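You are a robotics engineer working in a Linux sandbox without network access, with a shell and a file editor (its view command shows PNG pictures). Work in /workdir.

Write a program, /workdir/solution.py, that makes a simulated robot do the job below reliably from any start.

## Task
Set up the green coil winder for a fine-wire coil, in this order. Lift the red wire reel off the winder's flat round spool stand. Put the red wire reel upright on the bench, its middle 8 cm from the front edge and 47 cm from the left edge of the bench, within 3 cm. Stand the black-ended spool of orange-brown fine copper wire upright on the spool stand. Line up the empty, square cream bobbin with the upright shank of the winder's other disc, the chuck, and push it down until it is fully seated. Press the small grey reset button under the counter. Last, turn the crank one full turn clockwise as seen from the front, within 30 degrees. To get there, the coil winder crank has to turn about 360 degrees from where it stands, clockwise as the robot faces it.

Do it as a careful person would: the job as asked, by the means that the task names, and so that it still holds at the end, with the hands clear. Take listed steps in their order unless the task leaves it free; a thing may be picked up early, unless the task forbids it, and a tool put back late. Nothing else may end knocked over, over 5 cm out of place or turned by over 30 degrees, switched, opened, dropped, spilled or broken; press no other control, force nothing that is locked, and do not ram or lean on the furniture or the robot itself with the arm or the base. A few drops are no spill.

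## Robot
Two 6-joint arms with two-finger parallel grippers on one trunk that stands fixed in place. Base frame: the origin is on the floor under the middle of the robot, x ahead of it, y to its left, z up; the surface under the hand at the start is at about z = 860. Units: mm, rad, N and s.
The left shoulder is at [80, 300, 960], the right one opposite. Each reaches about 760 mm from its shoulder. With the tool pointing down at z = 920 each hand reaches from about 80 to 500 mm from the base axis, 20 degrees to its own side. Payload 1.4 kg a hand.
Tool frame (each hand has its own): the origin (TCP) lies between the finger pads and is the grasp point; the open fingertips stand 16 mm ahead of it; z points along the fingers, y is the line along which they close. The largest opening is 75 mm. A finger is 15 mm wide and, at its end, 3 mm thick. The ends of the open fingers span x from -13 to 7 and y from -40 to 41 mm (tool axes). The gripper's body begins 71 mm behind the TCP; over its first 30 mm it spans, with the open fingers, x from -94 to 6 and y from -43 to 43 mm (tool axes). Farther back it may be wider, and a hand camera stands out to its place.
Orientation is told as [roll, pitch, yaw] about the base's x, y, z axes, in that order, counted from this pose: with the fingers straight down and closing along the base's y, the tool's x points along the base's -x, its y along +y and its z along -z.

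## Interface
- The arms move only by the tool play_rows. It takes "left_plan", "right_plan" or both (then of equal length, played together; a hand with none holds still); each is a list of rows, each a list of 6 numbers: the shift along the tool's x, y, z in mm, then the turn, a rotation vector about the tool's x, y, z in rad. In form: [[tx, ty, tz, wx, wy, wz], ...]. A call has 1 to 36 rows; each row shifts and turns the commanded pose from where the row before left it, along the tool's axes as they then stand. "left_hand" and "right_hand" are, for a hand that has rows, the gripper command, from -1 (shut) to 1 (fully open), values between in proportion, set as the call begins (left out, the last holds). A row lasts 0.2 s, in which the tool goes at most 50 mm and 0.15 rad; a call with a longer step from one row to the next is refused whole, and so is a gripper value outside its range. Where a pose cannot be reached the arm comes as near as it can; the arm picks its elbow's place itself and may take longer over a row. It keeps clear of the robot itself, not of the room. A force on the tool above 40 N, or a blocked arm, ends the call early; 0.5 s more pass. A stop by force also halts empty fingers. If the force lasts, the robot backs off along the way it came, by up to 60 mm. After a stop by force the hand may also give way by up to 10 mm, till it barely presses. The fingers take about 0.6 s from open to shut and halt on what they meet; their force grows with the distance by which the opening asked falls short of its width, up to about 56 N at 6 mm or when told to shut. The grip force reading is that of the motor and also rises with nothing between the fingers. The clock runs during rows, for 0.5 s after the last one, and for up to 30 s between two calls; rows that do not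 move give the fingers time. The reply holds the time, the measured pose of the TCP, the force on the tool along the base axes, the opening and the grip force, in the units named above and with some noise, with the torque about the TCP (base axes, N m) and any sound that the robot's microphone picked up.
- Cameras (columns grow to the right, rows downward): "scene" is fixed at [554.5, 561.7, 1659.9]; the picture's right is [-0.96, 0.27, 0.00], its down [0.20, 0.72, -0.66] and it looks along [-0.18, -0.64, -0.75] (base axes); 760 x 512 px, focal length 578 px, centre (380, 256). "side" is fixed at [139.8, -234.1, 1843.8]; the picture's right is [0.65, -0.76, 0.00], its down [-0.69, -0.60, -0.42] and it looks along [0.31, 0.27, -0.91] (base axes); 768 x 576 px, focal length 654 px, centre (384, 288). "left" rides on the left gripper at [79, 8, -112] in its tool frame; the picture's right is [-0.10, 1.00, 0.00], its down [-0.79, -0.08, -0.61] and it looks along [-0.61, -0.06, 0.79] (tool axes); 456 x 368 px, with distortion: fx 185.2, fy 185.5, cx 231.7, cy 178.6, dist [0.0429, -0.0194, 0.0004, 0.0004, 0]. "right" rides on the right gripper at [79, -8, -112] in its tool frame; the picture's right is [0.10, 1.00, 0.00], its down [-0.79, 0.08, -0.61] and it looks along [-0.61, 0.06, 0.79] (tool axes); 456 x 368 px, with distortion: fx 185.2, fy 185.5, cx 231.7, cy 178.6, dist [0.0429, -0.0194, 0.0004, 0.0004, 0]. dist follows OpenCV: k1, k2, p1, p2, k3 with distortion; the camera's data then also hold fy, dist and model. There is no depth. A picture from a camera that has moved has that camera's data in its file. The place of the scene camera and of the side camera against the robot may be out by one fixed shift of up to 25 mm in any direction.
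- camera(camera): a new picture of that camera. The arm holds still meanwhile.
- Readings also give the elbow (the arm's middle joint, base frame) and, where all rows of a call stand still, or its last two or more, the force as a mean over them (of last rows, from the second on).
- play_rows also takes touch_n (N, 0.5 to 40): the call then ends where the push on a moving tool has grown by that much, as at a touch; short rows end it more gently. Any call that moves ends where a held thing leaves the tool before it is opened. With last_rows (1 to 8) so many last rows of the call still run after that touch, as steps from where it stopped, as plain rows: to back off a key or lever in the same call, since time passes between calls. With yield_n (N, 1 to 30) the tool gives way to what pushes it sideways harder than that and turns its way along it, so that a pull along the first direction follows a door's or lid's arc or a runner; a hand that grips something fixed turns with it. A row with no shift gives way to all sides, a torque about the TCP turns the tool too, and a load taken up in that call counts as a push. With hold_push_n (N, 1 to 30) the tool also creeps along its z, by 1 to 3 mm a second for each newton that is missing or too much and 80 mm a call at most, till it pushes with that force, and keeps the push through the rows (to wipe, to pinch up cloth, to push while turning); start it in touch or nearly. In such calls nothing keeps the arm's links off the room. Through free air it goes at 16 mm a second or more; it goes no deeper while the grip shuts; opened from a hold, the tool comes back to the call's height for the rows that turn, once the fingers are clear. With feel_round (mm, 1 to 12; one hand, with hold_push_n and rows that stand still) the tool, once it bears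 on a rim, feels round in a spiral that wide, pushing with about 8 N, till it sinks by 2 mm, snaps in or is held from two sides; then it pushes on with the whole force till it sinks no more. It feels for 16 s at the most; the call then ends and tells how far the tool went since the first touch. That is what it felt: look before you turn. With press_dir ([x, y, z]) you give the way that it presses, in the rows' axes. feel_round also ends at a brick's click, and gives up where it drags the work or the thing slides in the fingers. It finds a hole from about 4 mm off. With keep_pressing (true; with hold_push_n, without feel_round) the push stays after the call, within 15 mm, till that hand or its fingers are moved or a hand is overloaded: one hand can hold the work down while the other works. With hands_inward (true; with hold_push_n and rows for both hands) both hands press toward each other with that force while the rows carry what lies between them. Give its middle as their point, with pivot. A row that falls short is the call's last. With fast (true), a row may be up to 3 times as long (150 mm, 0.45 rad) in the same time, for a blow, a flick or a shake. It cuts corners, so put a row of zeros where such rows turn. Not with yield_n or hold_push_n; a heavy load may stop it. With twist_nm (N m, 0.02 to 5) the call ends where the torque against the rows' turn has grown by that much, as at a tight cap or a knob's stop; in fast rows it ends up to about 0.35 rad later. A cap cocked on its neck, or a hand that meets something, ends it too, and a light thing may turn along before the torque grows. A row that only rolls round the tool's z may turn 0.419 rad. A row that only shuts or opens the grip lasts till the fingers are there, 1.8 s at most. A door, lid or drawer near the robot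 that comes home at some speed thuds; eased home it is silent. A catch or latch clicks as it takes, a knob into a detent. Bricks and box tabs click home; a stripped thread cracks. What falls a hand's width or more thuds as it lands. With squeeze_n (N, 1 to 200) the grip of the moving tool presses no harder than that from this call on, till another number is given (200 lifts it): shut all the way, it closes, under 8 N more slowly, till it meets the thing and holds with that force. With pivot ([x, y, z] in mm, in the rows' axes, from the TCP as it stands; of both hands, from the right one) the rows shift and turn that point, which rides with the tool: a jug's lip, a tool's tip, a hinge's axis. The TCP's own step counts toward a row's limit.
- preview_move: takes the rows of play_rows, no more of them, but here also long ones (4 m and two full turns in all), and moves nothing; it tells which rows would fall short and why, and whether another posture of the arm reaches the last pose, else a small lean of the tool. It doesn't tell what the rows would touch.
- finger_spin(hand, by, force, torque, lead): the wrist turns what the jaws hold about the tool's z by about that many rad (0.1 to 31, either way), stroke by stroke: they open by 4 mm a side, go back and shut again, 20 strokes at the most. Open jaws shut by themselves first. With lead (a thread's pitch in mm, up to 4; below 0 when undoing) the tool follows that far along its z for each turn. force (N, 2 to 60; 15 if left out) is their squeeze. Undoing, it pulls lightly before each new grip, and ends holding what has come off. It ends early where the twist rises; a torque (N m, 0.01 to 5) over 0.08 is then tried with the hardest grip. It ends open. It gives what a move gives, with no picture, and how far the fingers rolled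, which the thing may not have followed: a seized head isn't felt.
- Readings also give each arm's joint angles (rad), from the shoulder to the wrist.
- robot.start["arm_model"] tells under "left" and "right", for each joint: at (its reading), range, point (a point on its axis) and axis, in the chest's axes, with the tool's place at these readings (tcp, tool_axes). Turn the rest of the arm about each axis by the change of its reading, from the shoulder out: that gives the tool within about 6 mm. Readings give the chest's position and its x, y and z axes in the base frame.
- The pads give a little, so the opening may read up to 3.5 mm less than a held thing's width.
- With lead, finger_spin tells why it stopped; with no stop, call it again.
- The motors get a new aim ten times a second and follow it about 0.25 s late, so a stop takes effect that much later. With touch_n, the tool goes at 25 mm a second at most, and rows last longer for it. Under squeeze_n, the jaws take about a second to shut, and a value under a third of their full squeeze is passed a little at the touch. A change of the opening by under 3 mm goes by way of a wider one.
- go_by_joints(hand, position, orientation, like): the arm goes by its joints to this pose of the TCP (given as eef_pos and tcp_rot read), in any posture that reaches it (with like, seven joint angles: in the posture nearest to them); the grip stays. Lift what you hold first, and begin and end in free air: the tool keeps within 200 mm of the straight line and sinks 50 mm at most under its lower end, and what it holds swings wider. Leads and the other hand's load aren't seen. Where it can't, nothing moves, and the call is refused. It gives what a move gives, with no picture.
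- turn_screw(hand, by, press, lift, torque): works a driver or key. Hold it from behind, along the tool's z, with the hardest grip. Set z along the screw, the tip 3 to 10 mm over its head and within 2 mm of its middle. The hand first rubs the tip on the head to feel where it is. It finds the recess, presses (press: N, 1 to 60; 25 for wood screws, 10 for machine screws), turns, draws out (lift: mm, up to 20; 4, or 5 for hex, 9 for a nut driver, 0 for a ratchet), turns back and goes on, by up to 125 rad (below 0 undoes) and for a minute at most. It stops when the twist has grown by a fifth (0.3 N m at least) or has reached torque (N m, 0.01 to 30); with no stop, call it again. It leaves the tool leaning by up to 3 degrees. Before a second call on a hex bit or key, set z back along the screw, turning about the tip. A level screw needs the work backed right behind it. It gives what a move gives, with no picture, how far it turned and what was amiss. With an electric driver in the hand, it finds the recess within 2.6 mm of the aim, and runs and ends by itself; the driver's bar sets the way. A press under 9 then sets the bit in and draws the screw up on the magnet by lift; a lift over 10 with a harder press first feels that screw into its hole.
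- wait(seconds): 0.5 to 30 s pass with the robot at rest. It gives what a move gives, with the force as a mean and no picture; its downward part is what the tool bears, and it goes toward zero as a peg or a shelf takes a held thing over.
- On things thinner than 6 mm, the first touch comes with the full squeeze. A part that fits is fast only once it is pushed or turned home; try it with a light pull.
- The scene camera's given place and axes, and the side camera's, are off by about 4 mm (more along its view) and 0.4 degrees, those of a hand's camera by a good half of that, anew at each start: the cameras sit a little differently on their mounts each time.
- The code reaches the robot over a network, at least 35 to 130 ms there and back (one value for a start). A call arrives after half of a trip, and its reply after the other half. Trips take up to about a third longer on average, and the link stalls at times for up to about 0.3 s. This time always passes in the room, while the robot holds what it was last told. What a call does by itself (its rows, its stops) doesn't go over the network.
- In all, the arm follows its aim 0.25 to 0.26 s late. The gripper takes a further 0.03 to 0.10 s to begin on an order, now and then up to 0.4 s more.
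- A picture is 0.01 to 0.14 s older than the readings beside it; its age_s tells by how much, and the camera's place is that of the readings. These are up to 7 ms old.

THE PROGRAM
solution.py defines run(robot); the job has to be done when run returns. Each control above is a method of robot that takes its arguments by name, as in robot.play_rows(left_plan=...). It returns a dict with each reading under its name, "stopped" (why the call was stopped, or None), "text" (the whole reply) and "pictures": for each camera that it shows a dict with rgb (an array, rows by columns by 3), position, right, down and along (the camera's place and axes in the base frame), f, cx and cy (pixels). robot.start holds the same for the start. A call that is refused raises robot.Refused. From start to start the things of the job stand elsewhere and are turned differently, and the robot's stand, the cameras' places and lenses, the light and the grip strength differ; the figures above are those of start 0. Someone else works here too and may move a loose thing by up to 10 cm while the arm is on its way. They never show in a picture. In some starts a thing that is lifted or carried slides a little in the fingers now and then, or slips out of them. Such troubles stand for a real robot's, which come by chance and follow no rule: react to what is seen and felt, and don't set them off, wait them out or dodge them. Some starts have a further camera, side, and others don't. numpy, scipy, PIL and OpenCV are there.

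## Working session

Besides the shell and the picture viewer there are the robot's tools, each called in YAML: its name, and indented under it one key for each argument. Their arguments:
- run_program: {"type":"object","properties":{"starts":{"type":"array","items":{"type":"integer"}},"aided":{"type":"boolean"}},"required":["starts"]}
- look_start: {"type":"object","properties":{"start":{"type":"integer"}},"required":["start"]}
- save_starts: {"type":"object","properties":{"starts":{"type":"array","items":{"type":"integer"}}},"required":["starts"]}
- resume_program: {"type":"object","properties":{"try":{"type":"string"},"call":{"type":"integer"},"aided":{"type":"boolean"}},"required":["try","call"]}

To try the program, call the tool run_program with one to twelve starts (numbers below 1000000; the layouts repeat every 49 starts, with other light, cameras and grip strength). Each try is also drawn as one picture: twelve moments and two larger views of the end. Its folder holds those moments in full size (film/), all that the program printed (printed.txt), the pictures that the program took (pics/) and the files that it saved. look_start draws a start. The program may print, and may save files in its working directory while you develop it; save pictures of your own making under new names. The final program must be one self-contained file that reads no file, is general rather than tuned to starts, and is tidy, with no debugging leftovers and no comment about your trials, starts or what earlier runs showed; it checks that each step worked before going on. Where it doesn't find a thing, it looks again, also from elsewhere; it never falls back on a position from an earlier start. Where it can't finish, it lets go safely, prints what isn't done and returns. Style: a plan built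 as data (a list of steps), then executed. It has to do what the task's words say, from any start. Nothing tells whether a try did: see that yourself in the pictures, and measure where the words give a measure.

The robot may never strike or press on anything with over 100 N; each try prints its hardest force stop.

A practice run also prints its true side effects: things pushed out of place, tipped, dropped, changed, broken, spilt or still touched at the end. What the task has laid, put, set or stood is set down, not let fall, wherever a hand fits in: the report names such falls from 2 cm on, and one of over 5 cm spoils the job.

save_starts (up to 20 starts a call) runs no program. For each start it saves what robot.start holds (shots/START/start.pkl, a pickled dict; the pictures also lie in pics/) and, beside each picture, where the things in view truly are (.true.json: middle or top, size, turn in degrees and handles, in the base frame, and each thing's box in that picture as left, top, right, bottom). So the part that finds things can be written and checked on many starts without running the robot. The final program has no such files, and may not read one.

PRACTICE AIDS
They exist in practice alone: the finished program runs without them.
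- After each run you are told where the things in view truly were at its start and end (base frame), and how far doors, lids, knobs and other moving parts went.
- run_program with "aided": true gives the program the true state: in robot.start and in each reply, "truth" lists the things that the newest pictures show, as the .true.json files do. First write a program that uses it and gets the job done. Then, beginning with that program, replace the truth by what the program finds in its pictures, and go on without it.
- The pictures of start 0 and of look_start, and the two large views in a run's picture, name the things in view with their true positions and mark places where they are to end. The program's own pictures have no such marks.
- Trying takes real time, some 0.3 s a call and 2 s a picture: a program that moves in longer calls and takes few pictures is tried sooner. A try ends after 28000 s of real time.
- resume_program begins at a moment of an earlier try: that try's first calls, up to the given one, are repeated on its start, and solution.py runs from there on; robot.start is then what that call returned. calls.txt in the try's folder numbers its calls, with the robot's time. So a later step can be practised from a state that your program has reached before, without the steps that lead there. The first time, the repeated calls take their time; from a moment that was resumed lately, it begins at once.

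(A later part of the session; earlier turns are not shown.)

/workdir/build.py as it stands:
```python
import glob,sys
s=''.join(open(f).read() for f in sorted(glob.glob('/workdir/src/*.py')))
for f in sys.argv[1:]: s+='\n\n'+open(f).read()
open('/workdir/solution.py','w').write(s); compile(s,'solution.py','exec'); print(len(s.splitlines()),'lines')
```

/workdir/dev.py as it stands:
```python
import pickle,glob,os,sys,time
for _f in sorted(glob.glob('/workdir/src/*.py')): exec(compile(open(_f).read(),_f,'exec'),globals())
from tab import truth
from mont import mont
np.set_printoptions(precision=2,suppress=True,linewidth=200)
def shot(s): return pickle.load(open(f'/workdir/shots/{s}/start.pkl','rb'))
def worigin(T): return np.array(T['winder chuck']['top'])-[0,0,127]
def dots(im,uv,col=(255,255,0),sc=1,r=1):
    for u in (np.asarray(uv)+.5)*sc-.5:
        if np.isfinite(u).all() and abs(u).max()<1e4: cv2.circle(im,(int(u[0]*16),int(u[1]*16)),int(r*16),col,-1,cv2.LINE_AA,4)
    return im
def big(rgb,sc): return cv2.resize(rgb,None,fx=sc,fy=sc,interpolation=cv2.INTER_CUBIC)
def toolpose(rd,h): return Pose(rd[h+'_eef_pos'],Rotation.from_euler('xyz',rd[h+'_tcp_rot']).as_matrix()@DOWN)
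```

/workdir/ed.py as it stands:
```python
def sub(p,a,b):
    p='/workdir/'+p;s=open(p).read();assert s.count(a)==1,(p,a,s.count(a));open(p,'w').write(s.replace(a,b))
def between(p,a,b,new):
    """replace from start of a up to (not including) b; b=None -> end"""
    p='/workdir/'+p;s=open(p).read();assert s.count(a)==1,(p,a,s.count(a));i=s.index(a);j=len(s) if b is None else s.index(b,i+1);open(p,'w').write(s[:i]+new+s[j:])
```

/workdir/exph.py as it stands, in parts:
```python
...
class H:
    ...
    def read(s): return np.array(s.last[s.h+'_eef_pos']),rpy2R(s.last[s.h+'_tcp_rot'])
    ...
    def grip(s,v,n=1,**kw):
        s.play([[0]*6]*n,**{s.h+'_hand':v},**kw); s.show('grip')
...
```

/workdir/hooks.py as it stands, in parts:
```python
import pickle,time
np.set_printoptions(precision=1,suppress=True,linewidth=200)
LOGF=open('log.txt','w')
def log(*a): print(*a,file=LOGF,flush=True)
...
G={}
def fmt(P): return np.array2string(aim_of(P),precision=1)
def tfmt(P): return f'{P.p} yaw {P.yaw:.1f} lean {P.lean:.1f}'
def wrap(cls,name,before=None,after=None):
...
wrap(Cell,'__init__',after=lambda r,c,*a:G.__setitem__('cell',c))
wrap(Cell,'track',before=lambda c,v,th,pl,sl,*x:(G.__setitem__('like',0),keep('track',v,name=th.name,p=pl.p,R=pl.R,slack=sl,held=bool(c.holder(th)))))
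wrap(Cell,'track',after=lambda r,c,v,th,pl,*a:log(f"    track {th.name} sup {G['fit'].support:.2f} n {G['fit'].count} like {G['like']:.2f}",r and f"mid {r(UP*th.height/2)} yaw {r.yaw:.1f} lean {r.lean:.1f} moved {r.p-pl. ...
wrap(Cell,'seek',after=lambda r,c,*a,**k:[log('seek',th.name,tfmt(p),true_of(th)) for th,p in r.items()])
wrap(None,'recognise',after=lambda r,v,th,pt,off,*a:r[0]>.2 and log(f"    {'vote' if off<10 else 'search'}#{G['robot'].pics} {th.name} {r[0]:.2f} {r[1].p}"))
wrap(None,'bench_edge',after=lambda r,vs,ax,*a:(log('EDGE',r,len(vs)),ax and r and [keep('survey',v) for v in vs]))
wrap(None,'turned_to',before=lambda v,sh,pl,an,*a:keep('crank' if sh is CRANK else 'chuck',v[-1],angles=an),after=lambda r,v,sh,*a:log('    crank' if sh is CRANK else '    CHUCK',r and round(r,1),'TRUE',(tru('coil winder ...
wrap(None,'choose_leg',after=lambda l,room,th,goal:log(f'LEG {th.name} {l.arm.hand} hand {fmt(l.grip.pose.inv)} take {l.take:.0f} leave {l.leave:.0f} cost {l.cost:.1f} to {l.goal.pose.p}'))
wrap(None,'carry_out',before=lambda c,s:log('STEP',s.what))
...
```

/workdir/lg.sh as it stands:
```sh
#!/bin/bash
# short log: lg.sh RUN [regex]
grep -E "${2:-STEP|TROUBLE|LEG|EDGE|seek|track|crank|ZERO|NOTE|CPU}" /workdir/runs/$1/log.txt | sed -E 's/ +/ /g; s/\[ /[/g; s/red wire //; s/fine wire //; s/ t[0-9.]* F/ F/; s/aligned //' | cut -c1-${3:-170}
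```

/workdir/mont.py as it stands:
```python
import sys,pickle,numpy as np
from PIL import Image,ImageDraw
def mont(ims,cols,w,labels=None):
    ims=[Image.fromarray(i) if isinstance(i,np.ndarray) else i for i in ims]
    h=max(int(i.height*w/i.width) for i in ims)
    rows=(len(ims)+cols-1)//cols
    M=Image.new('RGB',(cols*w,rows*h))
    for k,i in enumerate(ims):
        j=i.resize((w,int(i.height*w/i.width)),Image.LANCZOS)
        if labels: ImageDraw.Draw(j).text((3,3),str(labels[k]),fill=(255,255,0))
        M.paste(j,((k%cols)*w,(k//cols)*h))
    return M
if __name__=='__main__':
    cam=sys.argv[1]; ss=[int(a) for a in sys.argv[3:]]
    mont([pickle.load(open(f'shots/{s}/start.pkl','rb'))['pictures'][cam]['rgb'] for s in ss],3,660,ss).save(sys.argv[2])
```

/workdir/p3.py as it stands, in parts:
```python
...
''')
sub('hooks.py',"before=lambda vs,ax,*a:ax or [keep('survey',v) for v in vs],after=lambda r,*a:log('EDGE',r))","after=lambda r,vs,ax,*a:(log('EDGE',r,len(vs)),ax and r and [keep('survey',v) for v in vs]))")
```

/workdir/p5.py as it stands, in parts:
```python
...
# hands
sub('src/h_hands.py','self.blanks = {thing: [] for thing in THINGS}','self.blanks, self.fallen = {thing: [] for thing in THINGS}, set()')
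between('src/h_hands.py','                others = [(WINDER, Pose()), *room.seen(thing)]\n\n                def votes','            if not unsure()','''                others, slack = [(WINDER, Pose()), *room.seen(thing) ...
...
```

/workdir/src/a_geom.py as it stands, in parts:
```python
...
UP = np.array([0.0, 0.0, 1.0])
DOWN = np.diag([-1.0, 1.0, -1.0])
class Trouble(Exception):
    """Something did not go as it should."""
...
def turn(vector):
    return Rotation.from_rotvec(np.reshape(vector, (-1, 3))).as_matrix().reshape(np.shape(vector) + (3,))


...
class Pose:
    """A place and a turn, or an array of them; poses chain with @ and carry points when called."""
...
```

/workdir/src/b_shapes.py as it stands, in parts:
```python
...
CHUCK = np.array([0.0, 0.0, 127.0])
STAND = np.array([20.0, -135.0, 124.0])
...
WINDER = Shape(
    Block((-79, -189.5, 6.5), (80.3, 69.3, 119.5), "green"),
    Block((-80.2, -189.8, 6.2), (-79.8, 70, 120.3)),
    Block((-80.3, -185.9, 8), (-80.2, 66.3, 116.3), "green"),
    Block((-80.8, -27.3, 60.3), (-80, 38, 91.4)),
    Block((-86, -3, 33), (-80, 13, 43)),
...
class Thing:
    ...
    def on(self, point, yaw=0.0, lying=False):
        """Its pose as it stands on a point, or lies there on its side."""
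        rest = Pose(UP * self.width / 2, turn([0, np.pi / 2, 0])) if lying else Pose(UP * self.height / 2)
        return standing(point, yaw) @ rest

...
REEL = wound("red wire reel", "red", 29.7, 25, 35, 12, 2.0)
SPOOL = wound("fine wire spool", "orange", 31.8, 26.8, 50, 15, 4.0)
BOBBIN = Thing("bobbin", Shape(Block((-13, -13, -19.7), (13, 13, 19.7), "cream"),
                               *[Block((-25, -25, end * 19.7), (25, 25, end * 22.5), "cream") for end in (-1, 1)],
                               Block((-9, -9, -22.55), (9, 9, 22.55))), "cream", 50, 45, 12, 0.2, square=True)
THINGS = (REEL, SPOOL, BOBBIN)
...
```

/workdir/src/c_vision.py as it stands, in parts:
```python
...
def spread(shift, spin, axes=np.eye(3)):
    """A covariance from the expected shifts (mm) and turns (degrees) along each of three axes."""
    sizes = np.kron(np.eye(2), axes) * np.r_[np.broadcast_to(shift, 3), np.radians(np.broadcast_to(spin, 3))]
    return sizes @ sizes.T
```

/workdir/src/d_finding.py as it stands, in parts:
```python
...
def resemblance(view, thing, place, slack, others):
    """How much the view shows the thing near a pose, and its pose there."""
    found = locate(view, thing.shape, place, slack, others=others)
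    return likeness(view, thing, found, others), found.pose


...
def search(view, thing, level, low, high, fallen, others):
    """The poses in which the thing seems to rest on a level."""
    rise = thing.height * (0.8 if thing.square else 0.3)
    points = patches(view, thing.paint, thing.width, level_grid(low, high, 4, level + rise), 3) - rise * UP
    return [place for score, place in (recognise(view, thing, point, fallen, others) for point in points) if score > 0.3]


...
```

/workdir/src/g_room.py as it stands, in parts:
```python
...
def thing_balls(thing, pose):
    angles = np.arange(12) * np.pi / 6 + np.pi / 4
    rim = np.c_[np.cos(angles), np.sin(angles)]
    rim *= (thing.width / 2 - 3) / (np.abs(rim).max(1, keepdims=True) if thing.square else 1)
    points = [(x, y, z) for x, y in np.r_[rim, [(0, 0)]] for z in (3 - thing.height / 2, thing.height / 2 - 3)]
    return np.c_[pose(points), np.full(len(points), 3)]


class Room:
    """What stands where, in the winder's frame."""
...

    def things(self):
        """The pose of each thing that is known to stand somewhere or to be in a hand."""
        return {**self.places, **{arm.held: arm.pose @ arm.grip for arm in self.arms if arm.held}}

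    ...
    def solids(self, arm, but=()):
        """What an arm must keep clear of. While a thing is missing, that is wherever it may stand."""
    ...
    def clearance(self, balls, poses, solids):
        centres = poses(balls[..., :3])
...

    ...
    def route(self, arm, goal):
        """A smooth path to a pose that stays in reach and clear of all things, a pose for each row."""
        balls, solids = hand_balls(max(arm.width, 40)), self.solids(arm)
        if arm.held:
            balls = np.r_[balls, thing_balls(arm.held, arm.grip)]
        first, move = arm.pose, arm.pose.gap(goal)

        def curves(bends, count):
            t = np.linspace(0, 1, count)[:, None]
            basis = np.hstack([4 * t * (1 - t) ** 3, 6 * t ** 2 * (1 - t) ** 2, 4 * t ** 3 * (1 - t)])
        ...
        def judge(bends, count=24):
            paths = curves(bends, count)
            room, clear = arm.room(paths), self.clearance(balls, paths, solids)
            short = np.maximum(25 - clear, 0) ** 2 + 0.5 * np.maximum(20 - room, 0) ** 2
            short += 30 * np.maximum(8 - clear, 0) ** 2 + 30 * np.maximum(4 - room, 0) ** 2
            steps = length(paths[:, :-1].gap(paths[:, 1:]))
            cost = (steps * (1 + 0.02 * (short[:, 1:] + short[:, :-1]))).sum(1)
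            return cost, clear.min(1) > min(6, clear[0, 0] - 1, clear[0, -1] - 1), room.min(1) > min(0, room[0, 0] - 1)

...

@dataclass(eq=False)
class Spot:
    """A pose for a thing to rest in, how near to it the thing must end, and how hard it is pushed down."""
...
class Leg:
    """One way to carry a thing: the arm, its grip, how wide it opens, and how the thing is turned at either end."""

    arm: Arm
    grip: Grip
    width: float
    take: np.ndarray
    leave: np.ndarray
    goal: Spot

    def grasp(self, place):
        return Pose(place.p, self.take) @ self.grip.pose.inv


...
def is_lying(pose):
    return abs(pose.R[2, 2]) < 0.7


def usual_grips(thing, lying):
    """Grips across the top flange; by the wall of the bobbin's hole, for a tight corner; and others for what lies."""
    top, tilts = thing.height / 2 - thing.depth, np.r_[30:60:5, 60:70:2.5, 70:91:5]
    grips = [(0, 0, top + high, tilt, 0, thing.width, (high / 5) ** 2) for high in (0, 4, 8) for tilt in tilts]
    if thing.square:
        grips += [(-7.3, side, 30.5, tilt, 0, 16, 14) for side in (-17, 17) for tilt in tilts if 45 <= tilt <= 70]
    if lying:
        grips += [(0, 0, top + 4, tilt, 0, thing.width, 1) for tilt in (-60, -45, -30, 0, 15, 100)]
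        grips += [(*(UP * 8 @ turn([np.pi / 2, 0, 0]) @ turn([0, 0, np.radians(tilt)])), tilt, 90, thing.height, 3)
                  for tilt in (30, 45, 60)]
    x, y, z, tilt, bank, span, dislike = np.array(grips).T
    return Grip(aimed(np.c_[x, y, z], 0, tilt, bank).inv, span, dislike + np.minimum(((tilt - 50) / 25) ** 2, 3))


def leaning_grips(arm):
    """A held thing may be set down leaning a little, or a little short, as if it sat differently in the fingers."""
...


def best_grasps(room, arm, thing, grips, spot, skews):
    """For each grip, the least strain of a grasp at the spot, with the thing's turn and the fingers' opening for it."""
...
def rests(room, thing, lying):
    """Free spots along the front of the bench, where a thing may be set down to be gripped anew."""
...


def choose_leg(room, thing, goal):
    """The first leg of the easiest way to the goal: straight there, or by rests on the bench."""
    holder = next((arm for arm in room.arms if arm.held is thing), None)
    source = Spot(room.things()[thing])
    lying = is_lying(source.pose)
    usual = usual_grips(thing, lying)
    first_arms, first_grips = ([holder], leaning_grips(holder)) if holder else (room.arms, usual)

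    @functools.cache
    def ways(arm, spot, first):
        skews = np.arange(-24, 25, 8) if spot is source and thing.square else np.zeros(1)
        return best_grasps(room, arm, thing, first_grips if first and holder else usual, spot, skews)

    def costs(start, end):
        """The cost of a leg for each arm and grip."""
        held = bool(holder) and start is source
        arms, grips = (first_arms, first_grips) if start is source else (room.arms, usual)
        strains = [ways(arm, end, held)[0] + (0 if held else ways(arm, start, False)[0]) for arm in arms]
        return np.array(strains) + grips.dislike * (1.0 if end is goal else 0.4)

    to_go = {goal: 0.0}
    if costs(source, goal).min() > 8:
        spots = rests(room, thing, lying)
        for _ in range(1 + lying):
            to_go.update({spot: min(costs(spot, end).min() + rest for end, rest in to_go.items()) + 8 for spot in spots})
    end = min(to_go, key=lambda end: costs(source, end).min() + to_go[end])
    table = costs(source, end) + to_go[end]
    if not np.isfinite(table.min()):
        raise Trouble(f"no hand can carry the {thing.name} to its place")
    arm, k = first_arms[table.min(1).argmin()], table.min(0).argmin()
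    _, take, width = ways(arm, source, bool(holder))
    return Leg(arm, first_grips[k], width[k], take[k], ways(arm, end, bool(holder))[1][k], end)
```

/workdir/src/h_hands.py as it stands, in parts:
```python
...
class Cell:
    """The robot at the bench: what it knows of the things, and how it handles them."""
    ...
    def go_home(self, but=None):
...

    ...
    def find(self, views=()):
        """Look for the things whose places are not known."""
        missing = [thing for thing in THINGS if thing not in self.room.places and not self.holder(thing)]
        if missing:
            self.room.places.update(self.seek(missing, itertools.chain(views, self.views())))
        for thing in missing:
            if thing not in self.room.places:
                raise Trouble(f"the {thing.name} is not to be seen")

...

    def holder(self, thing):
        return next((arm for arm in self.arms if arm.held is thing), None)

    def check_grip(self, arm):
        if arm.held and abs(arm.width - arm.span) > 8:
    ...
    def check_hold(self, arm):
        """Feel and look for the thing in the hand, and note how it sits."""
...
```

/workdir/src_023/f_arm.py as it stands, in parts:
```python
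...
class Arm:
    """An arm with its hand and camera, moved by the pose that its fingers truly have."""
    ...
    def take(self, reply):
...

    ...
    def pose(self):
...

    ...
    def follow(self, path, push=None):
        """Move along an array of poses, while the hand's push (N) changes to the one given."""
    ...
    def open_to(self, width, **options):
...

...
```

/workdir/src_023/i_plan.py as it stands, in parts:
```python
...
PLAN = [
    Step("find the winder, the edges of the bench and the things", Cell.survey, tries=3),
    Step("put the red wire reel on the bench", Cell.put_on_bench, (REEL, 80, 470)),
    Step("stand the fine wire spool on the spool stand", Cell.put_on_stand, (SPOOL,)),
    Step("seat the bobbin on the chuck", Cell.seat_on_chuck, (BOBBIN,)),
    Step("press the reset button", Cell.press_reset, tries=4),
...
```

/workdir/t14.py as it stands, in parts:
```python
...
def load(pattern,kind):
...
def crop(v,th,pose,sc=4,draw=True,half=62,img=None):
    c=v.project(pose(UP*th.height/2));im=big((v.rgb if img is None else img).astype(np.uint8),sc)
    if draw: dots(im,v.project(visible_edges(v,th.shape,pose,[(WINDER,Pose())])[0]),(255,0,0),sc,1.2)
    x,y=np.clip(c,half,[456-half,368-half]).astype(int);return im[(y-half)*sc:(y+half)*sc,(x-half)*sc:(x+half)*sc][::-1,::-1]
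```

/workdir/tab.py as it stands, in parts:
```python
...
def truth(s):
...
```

```bash
cd /workdir; cat > p6.py <<'EOF'
from ed import *
sub('hooks.py',"def fmt(P): return np.array2string(aim_of(P),precision=1)\ndef tfmt(P): return f'{P.p} yaw {P.yaw:.1f} lean {P.lean:.1f}'",
"""def aim_of(P):
    h,b,t=Rotation.from_matrix(P.R@DOWN).as_euler('ZXY',degrees=True);return np.r_[P.p,h,-t,b]
def lean(P): return np.degrees(np.arccos(min(abs(P.R[2,2]),1)))
def fmt(P): return np.array2string(aim_of(P),precision=1)
def tfmt(P): return f'{P.p} yaw {P.yaw:.1f} lean {lean(P):.1f}'""")
sub('hooks.py','''r and f"mid {r(UP*th.height/2)} yaw {r.yaw:.1f} lean {r.lean:.1f} moved {r.p-pl.p}"''','''r and f"{tfmt(r)} moved {r.p-pl.p}"''')
sub('hooks.py','''wrap(None,'recognise',after=lambda r,v,th,pt,off,*a:r[0]>.2 and log(f"    {'vote' if off<10 else 'search'}#{G['robot'].pics} {th.name} {r[0]:.2f} {r[1].p}"))''',
'''wrap(None,'recognise',after=lambda r,v,th,*a:r[0]>.2 and log(f"    search#{G['robot'].pics} {th.name} {r[0]:.2f} {tfmt(r[1])}"))''')
sub('hooks.py',"take {l.take:.0f} leave {l.leave:.0f} cost {l.cost:.1f} to {l.goal.pose.p}","grasp {fmt(l.grasp(room.things()[th]))} leave {fmt(Pose(l.goal.pose.p,l.leave)@l.grip.pose.inv)} to {tfmt(l.goal.pose)}")
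sub('hooks.py',"import pickle,time\n","import pickle,time,warnings\nwarnings.simplefilter('ignore')\n")
EOF
python p6.py
cat > t12.py <<'EOF'
from dev import *
import warnings;warnings.simplefilter('ignore')
N={'insulated wire reel':REEL,'fine copper wire spool':SPOOL,'coil bobbin':BOBBIN}
class R: pass
def aim_of(P):
    h,b,t=Rotation.from_matrix(P.R@DOWN).as_euler('ZXY',degrees=True);return np.r_[P.p,h,-t,b]
def world(s):
    r=R();r.start=shot(s);T=truth(s);O=worigin(T);arms=[Arm(r,h) for h in('left','right')]
    for a in arms: a.base=Pose(-O)
    room=Room(arms);room.front,room.left=-210,220
    for n,th in N.items():
        t=T[n];room.places[th]=th.on(np.array(t['centre'])*[1,1,0]+[0,0,t['foot_top_z'][0]]-O,t['yaw'])
    return room,O
GOALS={REEL:Spot(REEL.on((-130,-250,0))),SPOOL:Spot(SPOOL.on(STAND)),BOBBIN:Spot(BOBBIN.on(CHUCK))}
def chain(room,th,goal):
    line=''
    for k in range(4):
        try: l=choose_leg(room,th,goal)
        except Trouble as e: line+=' FAIL';break
        a,b=aim_of(l.grasp(room.places[th])),aim_of(Pose(l.goal.pose.p,l.leave)@l.grip.pose.inv)
        line+=f' {l.arm.hand[0]}{l.grip.span:.0f}:{a[3]:.0f}/{a[4]:.0f}/{a[5]:.0f}>{b[3]:.0f}/{b[4]:.0f}/{b[5]:.0f}';room.places[th]=l.goal.pose
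        if l.goal is goal: break
        line+=f'@{l.goal.pose.p[1]:.0f}'+'L'*int(is_lying(l.goal.pose))
    else: line+=' LOOP'
    room.places[th]=goal.pose
    return line
EOF
cat > t12m.py <<'EOF'
from t12 import *
for s in range(int(sys.argv[1]),49,2):
    room,O=world(s);line=f'{s:2d}';t0=time.time()
    for th,goal in GOALS.items(): line+=' |'+chain(room,th,goal)
    print(line,f'{time.time()-t0:.0f}s',flush=True)
EOF
export OMP_NUM_THREADS=1 OPENBLAS_NUM_THREADS=1
(timeout 500 python t12m.py 0 > o0.txt 2>&1 & timeout 500 python t12m.py 1 > o1.txt 2>&1; wait); sort -n o0.txt o1.txt
```

```text
                                                                                 ~~~~~~~~~~~~~~~~~~~~~~~~~~~~~~~~~~~~~^~~~~~~
                                                                                 ~~~~~~~~~~~~~~~~~~~~~~~~~~~~~~~~~~~~~^~~~~~~
                                             ~~~~~^^^^^^^^^^^^^^
                                             ~~~~~^^^^^^^^^^^^^^
           ~~~~~~~~~~^^^^^^^^^^^^^^
           ~~~~~~~~~~^^^^^^^^^^^^^^
    for th,goal in GOALS.items(): line+=' |'+chain(room,th,goal)
    for th,goal in GOALS.items(): line+=' |'+chain(room,th,goal)
    spots = rests(room, thing, lying)
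    spots = rests(room, thing, lying)
    try: l=choose_leg(room,th,goal)
    try: l=choose_leg(room,th,goal)
    turns = [(yaw, False) for yaw in ((0, -20, 20) if thing.square else (0,))] + [(0, True), (60, True), (120, True)] * lying
    turns = [(yaw, False) for yaw in ((0, -20, 20) if thing.square else (0,))] + [(0, True), (60, True), (120, True)] * lying
  File "/workdir/src/g_room.py", line 232, in rests
  File "/workdir/src/g_room.py", line 232, in rests
  File "/workdir/src/g_room.py", line 260, in choose_leg
  File "/workdir/src/g_room.py", line 260, in choose_leg
  File "/workdir/t12.py", line 18, in chain
  File "/workdir/t12.py", line 18, in chain
  File "/workdir/t12m.py", line 4, in <module>
  File "/workdir/t12m.py", line 4, in <module>
 0 | l59:-46/67/0>-22/67/0 | r64:20/55/0>8/55/0 | l50:-5/60/0>-0/60/0 6s
Traceback (most recent call last):
Traceback (most recent call last):
TypeError: can't multiply sequence by non-int of type 'numpy.bool'
TypeError: can't multiply sequence by non-int of type 'numpy.bool'
 1 | r59:5/60/0>8/60/0 | r64:25/55/0>15/55/0 | l50:-11/55/0>-0/55/0 6s
 2 | r59:-0/55/0>8/55/0 | r64:24/55/0>15/55/0 | l50:-18/55/0>-0/55/0 5s
 4 | r59:14/60/0>8/60/0 | r64:26/55/0>15/55/0 | l50:1/55/0>-0/55/0 4s
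 6 | r59:10/63/0>7/62/0 | r64:22/55/0>15/55/0 | l50:-2/55/0>-0/55/0 4s
 8 | l59:-48/55/-0>-22/55/0 | r64:28/60/0>15/60/0 | l50:9/55/0>-0/55/0 3s
10 | r59:11/55/0>15/55/0 | l64:-7/60/0>-8/60/0 | l50:29/50/0>-0/50/0 4s
12 | r59:7/62/0>7/62/0 | r64:20/55/0>8/55/0 | l50:6/60/0>-0/60/0 4s
14 | l59:-40/60/-0>-22/60/0 | r64:44/63/0>7/62/0 | l50:-20/55/0>-0/55/0 4s
16 | r59:53/63/0>7/62/0 | r64:26/55/0>15/55/0 | l50:-40/55/0>-0/55/0 3s
18 | r59:1/50/0>-0/50/0 | r64:18/50/0>8/50/0 | l50:-3/63/0>-0/63/0 3s
20 | r59:2/55/0>8/55/0 | r64:34/60/0>8/60/0 | l50:-45/55/-0>-0/55/0 4s
22 | l59:-17/60/0>-22/60/0 | r64:6/55/0>15/55/0 | l50:-44/55/0>-0/55/0 3s
24 | r59:1/60/0>8/60/0 | r64:10/50/0>8/50/0 | l50:-3/55/0>-0/55/0 3s
26 | r59:6/63/0>-0/63/0 | r64:26/50/0>8/50/0 | l50:10/63/0>-0/63/0 3s
```

```bash
cd /workdir; cat > p7.py <<'EOF'
from ed import *
f='src/g_room.py'
sub(f,'''@dataclass
class Grip:''','''@dataclass(eq=False)
class Grip:''')
sub(f,'''    """One way to carry a thing: the arm, its grip, how wide it opens, and how the thing is turned at either end."""

    arm: Arm''','''    """One way to carry a thing: the arm, its grip, how wide it opens, and how the thing is turned at either end."""

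    cost: float
    arm: Arm''')
sub(f,"    return abs(pose.R[2, 2]) < 0.7","    return bool(abs(pose.R[2, 2]) < 0.7)")
sub(f,'''        grips += [(*(UP * 8 @ turn([np.pi / 2, 0, 0]) @ turn([0, 0, np.radians(tilt)])), tilt, 90, thing.height, 3)
                  for tilt in (30, 45, 60)]
''','''        grips += [(-8 * np.sin(angle), -8 * np.cos(angle), 0, np.degrees(angle), 90, thing.height, 3)
                  for angle in np.radians([0, 30, 45, 60])]
''')
sub(f,'''"""Grips across the top flange; by the wall of the bobbin's hole, for a tight corner; and others for what lies."""''',
'''"""Grips across the top flange; by the wall of the bobbin's hole, for a tight corner; across the ends of what lies."""''')
sub(f,'''    def things(self):''','''    def holder(self, thing):
        return next((arm for arm in self.arms if arm.held is thing), None)

    def things(self):''')
between(f,'def choose_leg(',None,'''def choose_leg(room, thing, goal):
    """The first leg of the easiest way to the goal: straight there, or by rests on the bench."""
    holder, source = room.holder(thing), Spot(room.things()[thing])
    lying = is_lying(source.pose)
    usual, present = usual_grips(thing, lying), holder and leaning_grips(holder)

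    @functools.cache
    def grasps(arm, grips, spot):
        skews = np.arange(-24, 25, 8) if spot is source and thing.square else np.zeros(1)
        return best_grasps(room, arm, thing, grips, spot, skews)

    def leg_by(arm, grips, start, end):
        (taking, take, width), (leaving, leave, _) = grasps(arm, grips, start), grasps(arm, grips, end)
        costs = (0 if grips is present else taking) + leaving + grips.dislike * (1.0 if end is goal else 0.4)
        k = costs.argmin()
        return Leg(costs[k], arm, grips[k], width[k], take[k], leave[k], end)

    def easiest(start, end):
        if holder and start is source:
            return leg_by(holder, present, start, end)
        return min((leg_by(arm, usual, start, end) for arm in room.arms), key=lambda leg: leg.cost)

    to_go = {goal: 0.0}
    if easiest(source, goal).cost > 8:
        spots = rests(room, thing, lying)
        for _ in range(1 + lying):
            to_go |= {spot: 8 + min(easiest(spot, end).cost + rest for end, rest in to_go.items()) for spot in spots}
    leg = min((easiest(source, end) for end in to_go), key=lambda leg: leg.cost + to_go[leg.goal])
    if not np.isfinite(leg.cost + to_go[leg.goal]):
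        raise Trouble(f"no hand can carry the {thing.name} to its place")
    return leg
''')
f='src/h_hands.py'
sub(f,'''    def holder(self, thing):
        return next((arm for arm in self.arms if arm.held is thing), None)

''','')
s=open(f).read();s=s.replace('self.holder(','self.room.holder(');open(f,'w').write(s)
sub(f,'''            if self.room.holder(thing):
                self.check_hold(self.room.holder(thing))''','''            if holder := self.room.holder(thing):
                self.check_hold(holder)''')
sub('hooks.py','c.holder(th)','c.room.holder(th)')
sub('hooks.py',"{l.arm.hand} hand {fmt","{l.arm.hand} cost {l.cost:.1f} hand {fmt")
sub('t12.py',"{l.arm.hand[0]}{l.grip.span:.0f}:","{l.arm.hand[0]}{l.grip.span:.0f}c{l.cost:.0f}:")
EOF
python p7.py; python --version
export OMP_NUM_THREADS=1 OPENBLAS_NUM_THREADS=1
(timeout 560 python t12m.py 0 > o0.txt 2>&1 & timeout 560 python t12m.py 1 > o1.txt 2>&1; wait); sort -n o0.txt o1.txt
```

```text
Python 3.13.15
 0 | l59c1:-46/67/0>-22/67/0 | r64c0:20/55/0>8/55/0 | l50c1:-5/60/0>-0/60/0 5s
 1 | r59c1:5/60/0>8/60/0 | r64c0:25/55/0>15/55/0 | l50c1:-11/55/0>-0/55/0 5s
 2 | r59c1:-0/55/0>8/55/0 | r64c0:24/55/0>15/55/0 | l50c0:-18/55/0>-0/55/0 5s
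 3 | l59c3:23/70/0>-8/70/0 | l64c2:10/75/0>-0/75/0 | l50c2:2/60/0>-0/60/0@-60 l50c2:-0/75/0>-0/75/0 7s
 4 | r59c1:14/60/0>8/60/0 | r64c0:26/55/0>15/55/0 | l50c0:1/55/0>-0/55/0 5s
 5 | r59c1:6/63/0>15/63/0 | r64c0:23/60/0>15/60/0 | l50c0:-22/50/0>-0/50/0 5s
 6 | r59c1:10/63/0>7/62/0 | r64c0:22/55/0>15/55/0 | l50c0:-2/55/0>-0/55/0 5s
 7 | r59c1:3/55/0>8/55/0 | r64c0:22/55/0>15/55/0 | l50c1:32/55/0>-0/55/0 5s
 8 | l59c2:-48/55/-0>-22/55/0 | r64c0:28/60/0>15/60/0 | l50c0:9/55/0>-0/55/0 4s
 9 | r59c1:15/63/0>7/62/0 | r64c0:19/55/0>15/55/0 | l50c4:-84/55/0>-0/55/0 4s
10 | r59c1:11/55/0>15/55/0 | l64c0:-7/60/0>-8/60/0 | l50c1:29/50/0>-0/50/0 5s
11 | r59c1:0/50/0>-0/50/0 | r64c0:18/50/0>8/50/0 | r50c2:40/60/0>-0/60/0 4s
12 | r59c1:7/62/0>7/62/0 | r64c0:20/55/0>8/55/0 | l50c1:6/60/0>-0/60/0 4s
13 | r59c1:7/55/0>8/55/0 | r64c0:22/55/0>15/55/0 | l50c1:-8/55/0>-0/55/0 4s
14 | l59c1:-40/60/-0>-22/60/0 | r64c1:44/63/0>7/62/0 | l50c0:-20/55/0>-0/55/0 4s
15 | r59c1:1/55/0>-0/55/0 | r64c0:21/50/0>8/50/0 | l50c5:-20/62/0>-0/63/0 4s
16 | r59c2:53/63/0>7/62/0 | r64c0:26/55/0>15/55/0 | l50c1:-40/55/0>-0/55/0 3s
17 | r59c1:14/63/0>7/62/0 | r64c0:29/55/0>15/55/0 | l50c2:-53/55/0>-0/55/0 4s
18 | r59c1:1/50/0>-0/50/0 | r64c0:18/50/0>8/50/0 | l50c5:-3/63/0>-0/63/0 3s
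19 | l59c1:-43/60/0>-30/60/0 | r64c0:29/50/0>8/50/0 | l50c1:29/55/0>-0/55/0 4s
20 | r59c1:2/55/0>8/55/0 | r64c0:34/60/0>8/60/0 | l50c1:-45/55/-0>-0/55/0 4s
21 | r59c1:10/63/0>-0/63/0 | r64c0:22/50/0>8/50/0 | l50c5:-20/62/0>-0/63/0 4s
22 | l59c1:-17/60/0>-22/60/0 | r64c0:6/55/0>15/55/0 | l50c1:-44/55/0>-0/55/0 4s
23 | r59c1:16/62/0>7/62/0 | r64c0:9/55/0>15/55/0 | l50c6:-22/62/0>-0/63/0 3s
24 | r59c1:1/60/0>8/60/0 | r64c0:10/50/0>8/50/0 | l50c0:-3/55/0>-0/55/0 3s
25 | r59c1:3/62/0>15/63/0 | l64c0:0/62/0>-15/63/0 | l50c0:-7/55/0>-0/55/0 4s
26 | r59c1:6/63/0>-0/63/0 | r64c0:26/50/0>8/50/0 | l50c5:10/63/0>-0/63/0 5s
27 | r59c2:49/60/0>8/60/0 | r64c0:27/55/0>8/55/0 | l50c2:-46/60/0>-0/60/0 4s
28 | r59c1:17/63/0>7/62/0 | l64c3:3/65/0>-30/65/0 | l16c7:10/55/0>-20/55/0@-30 l50c0:-20/55/0>-0/55/0 12s
29 | r59c2:-1/60/0>8/60/0 | r64c0:36/60/0>8/60/0 | l50c0:-7/55/0>-0/55/0 4s
30 | l59c1:-16/63/0>-22/63/0 | l64c1:-3/60/0>-22/60/0 | l50c5:16/60/0>-0/60/0 5s
31 | r59c1:-1/67/0>7/68/0 | r64c0:13/55/-0>15/55/0 | l50c0:-2/55/0>-0/55/0 4s
32 | r59c1:5/55/0>8/55/0 | l64c1:-4/70/0>-15/70/0 | l50c7:-57/60/0>-0/60/0 5s
33 | r59c1:2/55/0>8/55/0 | r64c0:32/55/0>8/55/0 | l50c1:9/60/0>-0/60/0 4s
34 | r59c1:11/63/0>7/62/0 | r64c0:24/55/0>15/55/0 | l50c0:-30/55/0>-0/55/0 5s
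35 | r59c1:12/62/0>7/62/0 | r64c0:23/55/0>15/55/0 | l50c1:-50/55/0>-0/55/0 5s
36 | r59c2:4/60/0>-0/60/0 | r64c0:17/50/0>8/50/0 | l16c10:-36/67/0>-20/68/0@0 l50c1:-20/68/0>-0/68/0 15s
37 | r59c1:10/60/0>8/60/0 | r64c0:24/55/0>15/55/0 | l50c0:1/55/0>-0/55/0 6s
38 | l59c1:-45/60/0>-22/60/0 | r64c0:23/55/0>15/55/0 | l50c1:-54/55/0>-0/55/0 6s
39 | r59c2:1/55/0>-0/55/0 | r64c0:27/50/0>8/50/0 | r50c2:12/60/0>-0/60/0 5s
40 | r59c1:7/63/0>-0/63/0 | r64c0:18/50/0>8/50/0 | l50c6:-43/63/0>-0/63/0 4s
41 | r59c2:5/65/0>15/65/0 | r64c0:27/60/0>15/60/0 | l50c0:-12/55/0>-0/55/0 5s
42 | r59c1:6/55/0>8/55/0 | r64c0:30/65/0>7/65/0 | l50c0:-10/55/0>-0/55/0 4s
43 | r59c1:-2/55/0>8/55/0 | r64c0:20/55/0>15/55/0 | l50c1:-34/55/0>-0/55/0 5s
44 | r59c1:44/50/0>-0/50/0 | r64c0:22/50/0>8/50/0 | r50c2:-4/60/-0>-0/60/0 5s
45 | r59c1:36/60/0>8/60/0 | r64c0:26/55/0>15/55/0 | l50c0:-27/55/0>-0/55/0 4s
46 | r59c2:47/60/0>8/60/0 | r64c0:23/55/0>8/55/0 | l50c2:-37/60/0>-0/60/0 3s
47 | r59c1:8/60/0>8/60/0 | r64c0:35/63/0>7/62/0 | l50c4:-14/55/0>-0/55/0 4s
48 | r59c1:-1/55/0>8/55/0 | r64c0:33/55/0>15/55/0 | l50c0:-3/55/0>-0/55/0 4s
```

```bash
cd /workdir; cat > t37.py <<'EOF'
from t12 import *
k=int(sys.argv[1]);rng=np.random.default_rng(k)
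for n in range(int(sys.argv[2])):
    s=int(rng.integers(49));room,O=world(s);th=THINGS[n%3]
    for t in THINGS[:n%3]: room.places[t]=GOALS[t].pose
    while True:
        p=th.on((rng.uniform(-180,-60),rng.uniform(-280,180),0),rng.uniform(0,180),True)
        if room.clearance(thing_balls(th,Pose()),p,room.solids(None,[th,*room.arms])[1:])>8: break
    room.places[th]=p;t0=time.time()
    print(f'{s:2d} {th.name[:4]} {p.p[:2].astype(int)} ax {np.degrees(np.arctan2(p.R[1,2],p.R[0,2])):.0f}',chain(room,th,GOALS[th]),f'{time.time()-t0:.0f}s',flush=True)
EOF
export OMP_NUM_THREADS=1 OPENBLAS_NUM_THREADS=1
(timeout 560 python t37.py 0 12 > o0.txt 2>&1 & timeout 560 python t37.py 1 12 > o1.txt 2>&1; wait); cat o0.txt o1.txt
```

```text
41 red  [-147 -261] ax 3  r59c5:3/45/0>142/-45/-0 2s
31 fine [-175   55] ax 32  l64c3:-148/-23/0>-15/68/0 2s
 4 bobb [-60 171] ax 123  l45c2:33/45/0>-30/45/0@150L l50c2:-120/-30/0>-0/60/0 12s
42 red  [-163   51] ax 95  l59c2:95/-25/-7>-22/65/0 3s
18 fine [-121  129] ax 168  r64c7:168/-40/-15>8/50/0 1s
15 bobb [-137  -17] ax 58  r50c3:58/45/0>160/-45/0@90 l50c1:-20/68/0>-0/68/0 13s
35 red  [ -74 -253] ax 61  r35c3:-29/15/0>30/8/0@-300L r59c2:120/-20/-8>8/70/0 25s
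29 fine [-144   29] ax 36  l64c1:-144/-23/8>-15/68/0 2s
37 bobb [-60 156] ax 83  l50c4:83/-5/-8>-0/85/0 0s
46 red  [-94 148] ax 21  r59c8:21/45/15>128/-45/0 1s
 6 fine [-68 165] ax 3  l64c2:3/60/-7>-150/-30/0@-30 r64c0:22/55/0>15/55/0 23s
35 bobb [-76 171] ax 172  l50c7:-8/10/0>-0/100/0 0s
23 red  [-130  -27] ax 5  r59c5:5/60/0>135/-30/0 2s
25 fine [-148   65] ax 50  l64c1:-130/-28/7>-15/63/0 2s
24 bobb [-62 162] ax 130  l50c3:-50/45/0>-160/-45/0@0 r50c0:20/60/0>-0/60/0 10s
23 red  [ -69 -261] ax 95  r59c5:-85/-15/8>7/75/0 1s
42 fine [-172   15] ax 153  r64c1:153/-35/-15>15/55/0 1s
22 bobb [-162   97] ax 123  l50c6:-57/-0/8>-0/90/0 1s
37 red  [-161  -58] ax 161  r59c2:161/-40/0>8/50/0 2s
38 fine [-129   -8] ax 4  l64c3:4/60/-7>-150/-30/0@-30 r64c0:22/55/0>15/55/0 27s
23 bobb [-154  102] ax 11  l50c5:11/-0/-8>-0/90/0 0s
32 red  [-141   38] ax 32  l59c2:-148/-40/0>-22/50/0 1s
27 fine [-179 -159] ax 76  r64c4:76/-0/-7>45/90/0 1s
19 bobb [-167   11] ax 68  l50c3:68/-5/0>-0/85/0 1s
```

```bash
cd /workdir; sed -i 's/c=v.project(pose(UP\*th.height\/2))/c=v.project(pose.p)/' t14.py; cat > t38.py <<'EOF'
from t14 import *
for d in load('023_start111','track'):
    t=[x for x in d['truth'] or [] if x['name']=='insulated wire reel']
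    if d['name']!=REEL.name: continue
    tr=t and (np.array(t[0]['centre'])-d['O'],t[0].get('tilt'))
    line=f"{d['pic']} held {d['held']} {d['p']} true {tr}"
    if t and not d['held']:
        t0=time.time()
        others=[(WINDER,Pose())]
        for area in [(STAND[2], (-100, -210), (100, 90))]:
            for p in search(d['v'],REEL,*area,True,others):
                line+=f" | {p.p} lean {np.degrees(np.arccos(abs(p.R[2,2]))):.0f} {resemblance(d['v'],REEL,p,spread(5,3),others)[0]:.2f}"
        line+=f' {time.time()-t0:.0f}s'
    print(line)
EOF
python t38.py; ./lg.sh 023_start111 "STEP|TROUBLE|seek|search|vote" | head -40
```

```text
8 held False [  10.03 -131.23  123.31] true (array([   9., -130.,  141.]), 0) | [  13.81 -129.71  141.84] lean 0 0.67 3s
9 held False [  13.76 -129.83  124.35] true (array([   9., -130.,  141.]), 0) | [   3.84 -133.34  143.39] lean 1 0.51 3s
10 held True [   9.98 -133.63  158.71] true (array([   7., -133.,  172.]), 1)
23 held False [ -31.18 -164.78  123.81] true (array([ -33., -154.,  148.]), 26) | [ -30.   -153.44  148.88] lean 26 0.72 2s
33 held False [ -21.06 -153.44  124.06] true (array([ -33., -154.,  148.]), 26) | [ -30.42 -153.13  148.76] lean 26 0.71 2s
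43 held False [ -31.08 -164.92  123.83] true (array([ -33., -154.,  148.]), 26) | [ -29.58 -153.42  148.64] lean 26 0.73 2s
53 held False [ -41.85 -146.43  122.61] true (array([ -33., -154.,  148.]), 26) | [ -29.63 -154.59  148.89] lean 26 0.76 3s
72 held False [   4.4  -124.55  124.49] true (array([ -33., -154.,  148.]), 26) | [ -30.8  -154.1   149.06] lean 25 0.72 3s
STEP find the winder, the edges of the bench and the things
 search#6 reel 0.86 [10. -131.2 123.3]
 vote#6 reel 0.84 [10.1 -131.3 123.1]
 search#6 spool 0.29 [100.1 -457.4 0.4]
 search#6 spool 0.76 [-178.8 51.9 -0.2]
 vote#6 spool 0.76 [-178.9 51.6 -0.5]
 search#6 bobbin 0.80 [136.7 189.8 0.5]
 vote#6 bobbin 0.80 [136.7 190. 0.9]
seek reel [10. -131.2 123.3] yaw 0.0 lean 0.5 TRUE mid [9. -130. 141.] yaw 135.0 tilt 0
seek spool [-178.8 51.9 -0.2] yaw -0.0 lean 0.2 TRUE mid [-180. 51. 25.] yaw -23.0 tilt 0
seek bobbin [136.7 189.8 0.5] yaw 81.6 lean 0.2 TRUE mid [135. 189. 22.] yaw 172.0 tilt 0
STEP put the reel on the bench
TROUBLE the right arm was stopped: stopped in row 10 (right hand): the held thing left the tool; the commanded pose is now the measured one
TROUBLE the reel is not between the fingers
 search#11 reel 0.32 [-31.2 -164.8 123.8]
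 vote#11 reel 0.34 [-30.9 -165.2 123.8]
 search#13 reel 0.29 [73.1 -514.8 1.8]
 vote#16 reel 0.26 [-28.5 -161.1 123.7]
 search#16 reel 0.28 [-39.1 -145.6 123.3]
 vote#17 reel 0.29 [-27. -158.2 124.9]
 search#17 reel 0.27 [412.1 -290.7 -0.5]
 vote#20 reel 0.24 [-28.3 -161.1 124.7]
 search#20 reel 0.24 [-15.9 -149.1 124.3]
 vote#22 reel 0.28 [-35.1 -153.3 120.4]
seek reel [-31.2 -164.8 123.8] yaw -0.0 lean 0.1 TRUE mid [-33. -154. 148.] yaw 135.0 tilt 26
 search#24 reel 0.32 [-31.3 -164.6 123.8]
 vote#24 reel 0.31 [-31.3 -164.8 123.8]
 vote#27 reel 0.24 [-30.4 -163. 125.6]
 search#27 reel 0.40 [0.1 -127.9 124.7]
 vote#27 reel 0.42 [0.1 -127.6 125.4]
 vote#28 reel 0.28 [-27.3 -161.7 124.3]
 search#28 reel 0.30 [-37.7 -146. 123.4]
 vote#28 reel 0.31 [-37.8 -145.5 123.5]
 vote#29 reel 0.26 [-31.6 -163.9 123.7]
 vote#29 reel 0.27 [-37.7 -152.4 123.7]
 search#29 reel 0.30 [-36.7 -154.3 123.4]
 vote#31 reel 0.33 [-29. -163.1 124.9]
 search#31 reel 0.32 [-21.1 -153.4 124.1]
 vote#31 reel 0.21 [-27.1 -159.5 125. ]
 vote#31 reel 0.28 [-19.8 -153.6 125. ]
```

```bash
cd /workdir; cat > p8.py <<'EOF'
from ed import *
f='src/g_room.py'
sub(f,'''            short += 30 * np.maximum(8 - clear, 0) ** 2 + 30 * np.maximum(4 - room, 0) ** 2
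''','''            short += 30 * np.maximum(8 - clear, 0) ** 2 + 30 * np.maximum(4 - room, 0) ** 2
            if arm.held:
                short += np.maximum(self.front + 55 - (paths @ arm.grip).p[..., 0], 0) ** 2
''')
sub(f,'"""A smooth path to a pose that stays in reach and clear of all things, a pose for each row."""','"""A smooth path, a pose for each row, that stays in reach and clear of all things, with any load over the bench."""')
EOF
python p8.py
cat > drop.py <<'EOF'
import os
SEED=int(os.getcwd().split('start')[-1].split('_')[0].split('/')[0])
DICE=np.random.default_rng(SEED)
DROPS={t:1 for t in THINGS}
_travel=Cell.travel
def _drop_travel(c,arm,goal):
    if arm.held and DROPS[arm.held]:
        DROPS[arm.held]-=1
        c.go_home(but=arm);path=c.room.route(arm,goal);k=int(DICE.integers(2,len(path.p)))
        arm.follow(path[:k]);log('FORCED DROP at',(arm.pose@arm.grip).p)
        w=arm.width
        arm.open_to(75);arm.open_to(0)
        raise Trouble('forced drop')
    _travel(c,arm,goal)
Cell.travel=_drop_travel
PLAN[4:6]=[]
EOF
python build.py hooks.py drop.py
```

```text
1703 lines
```

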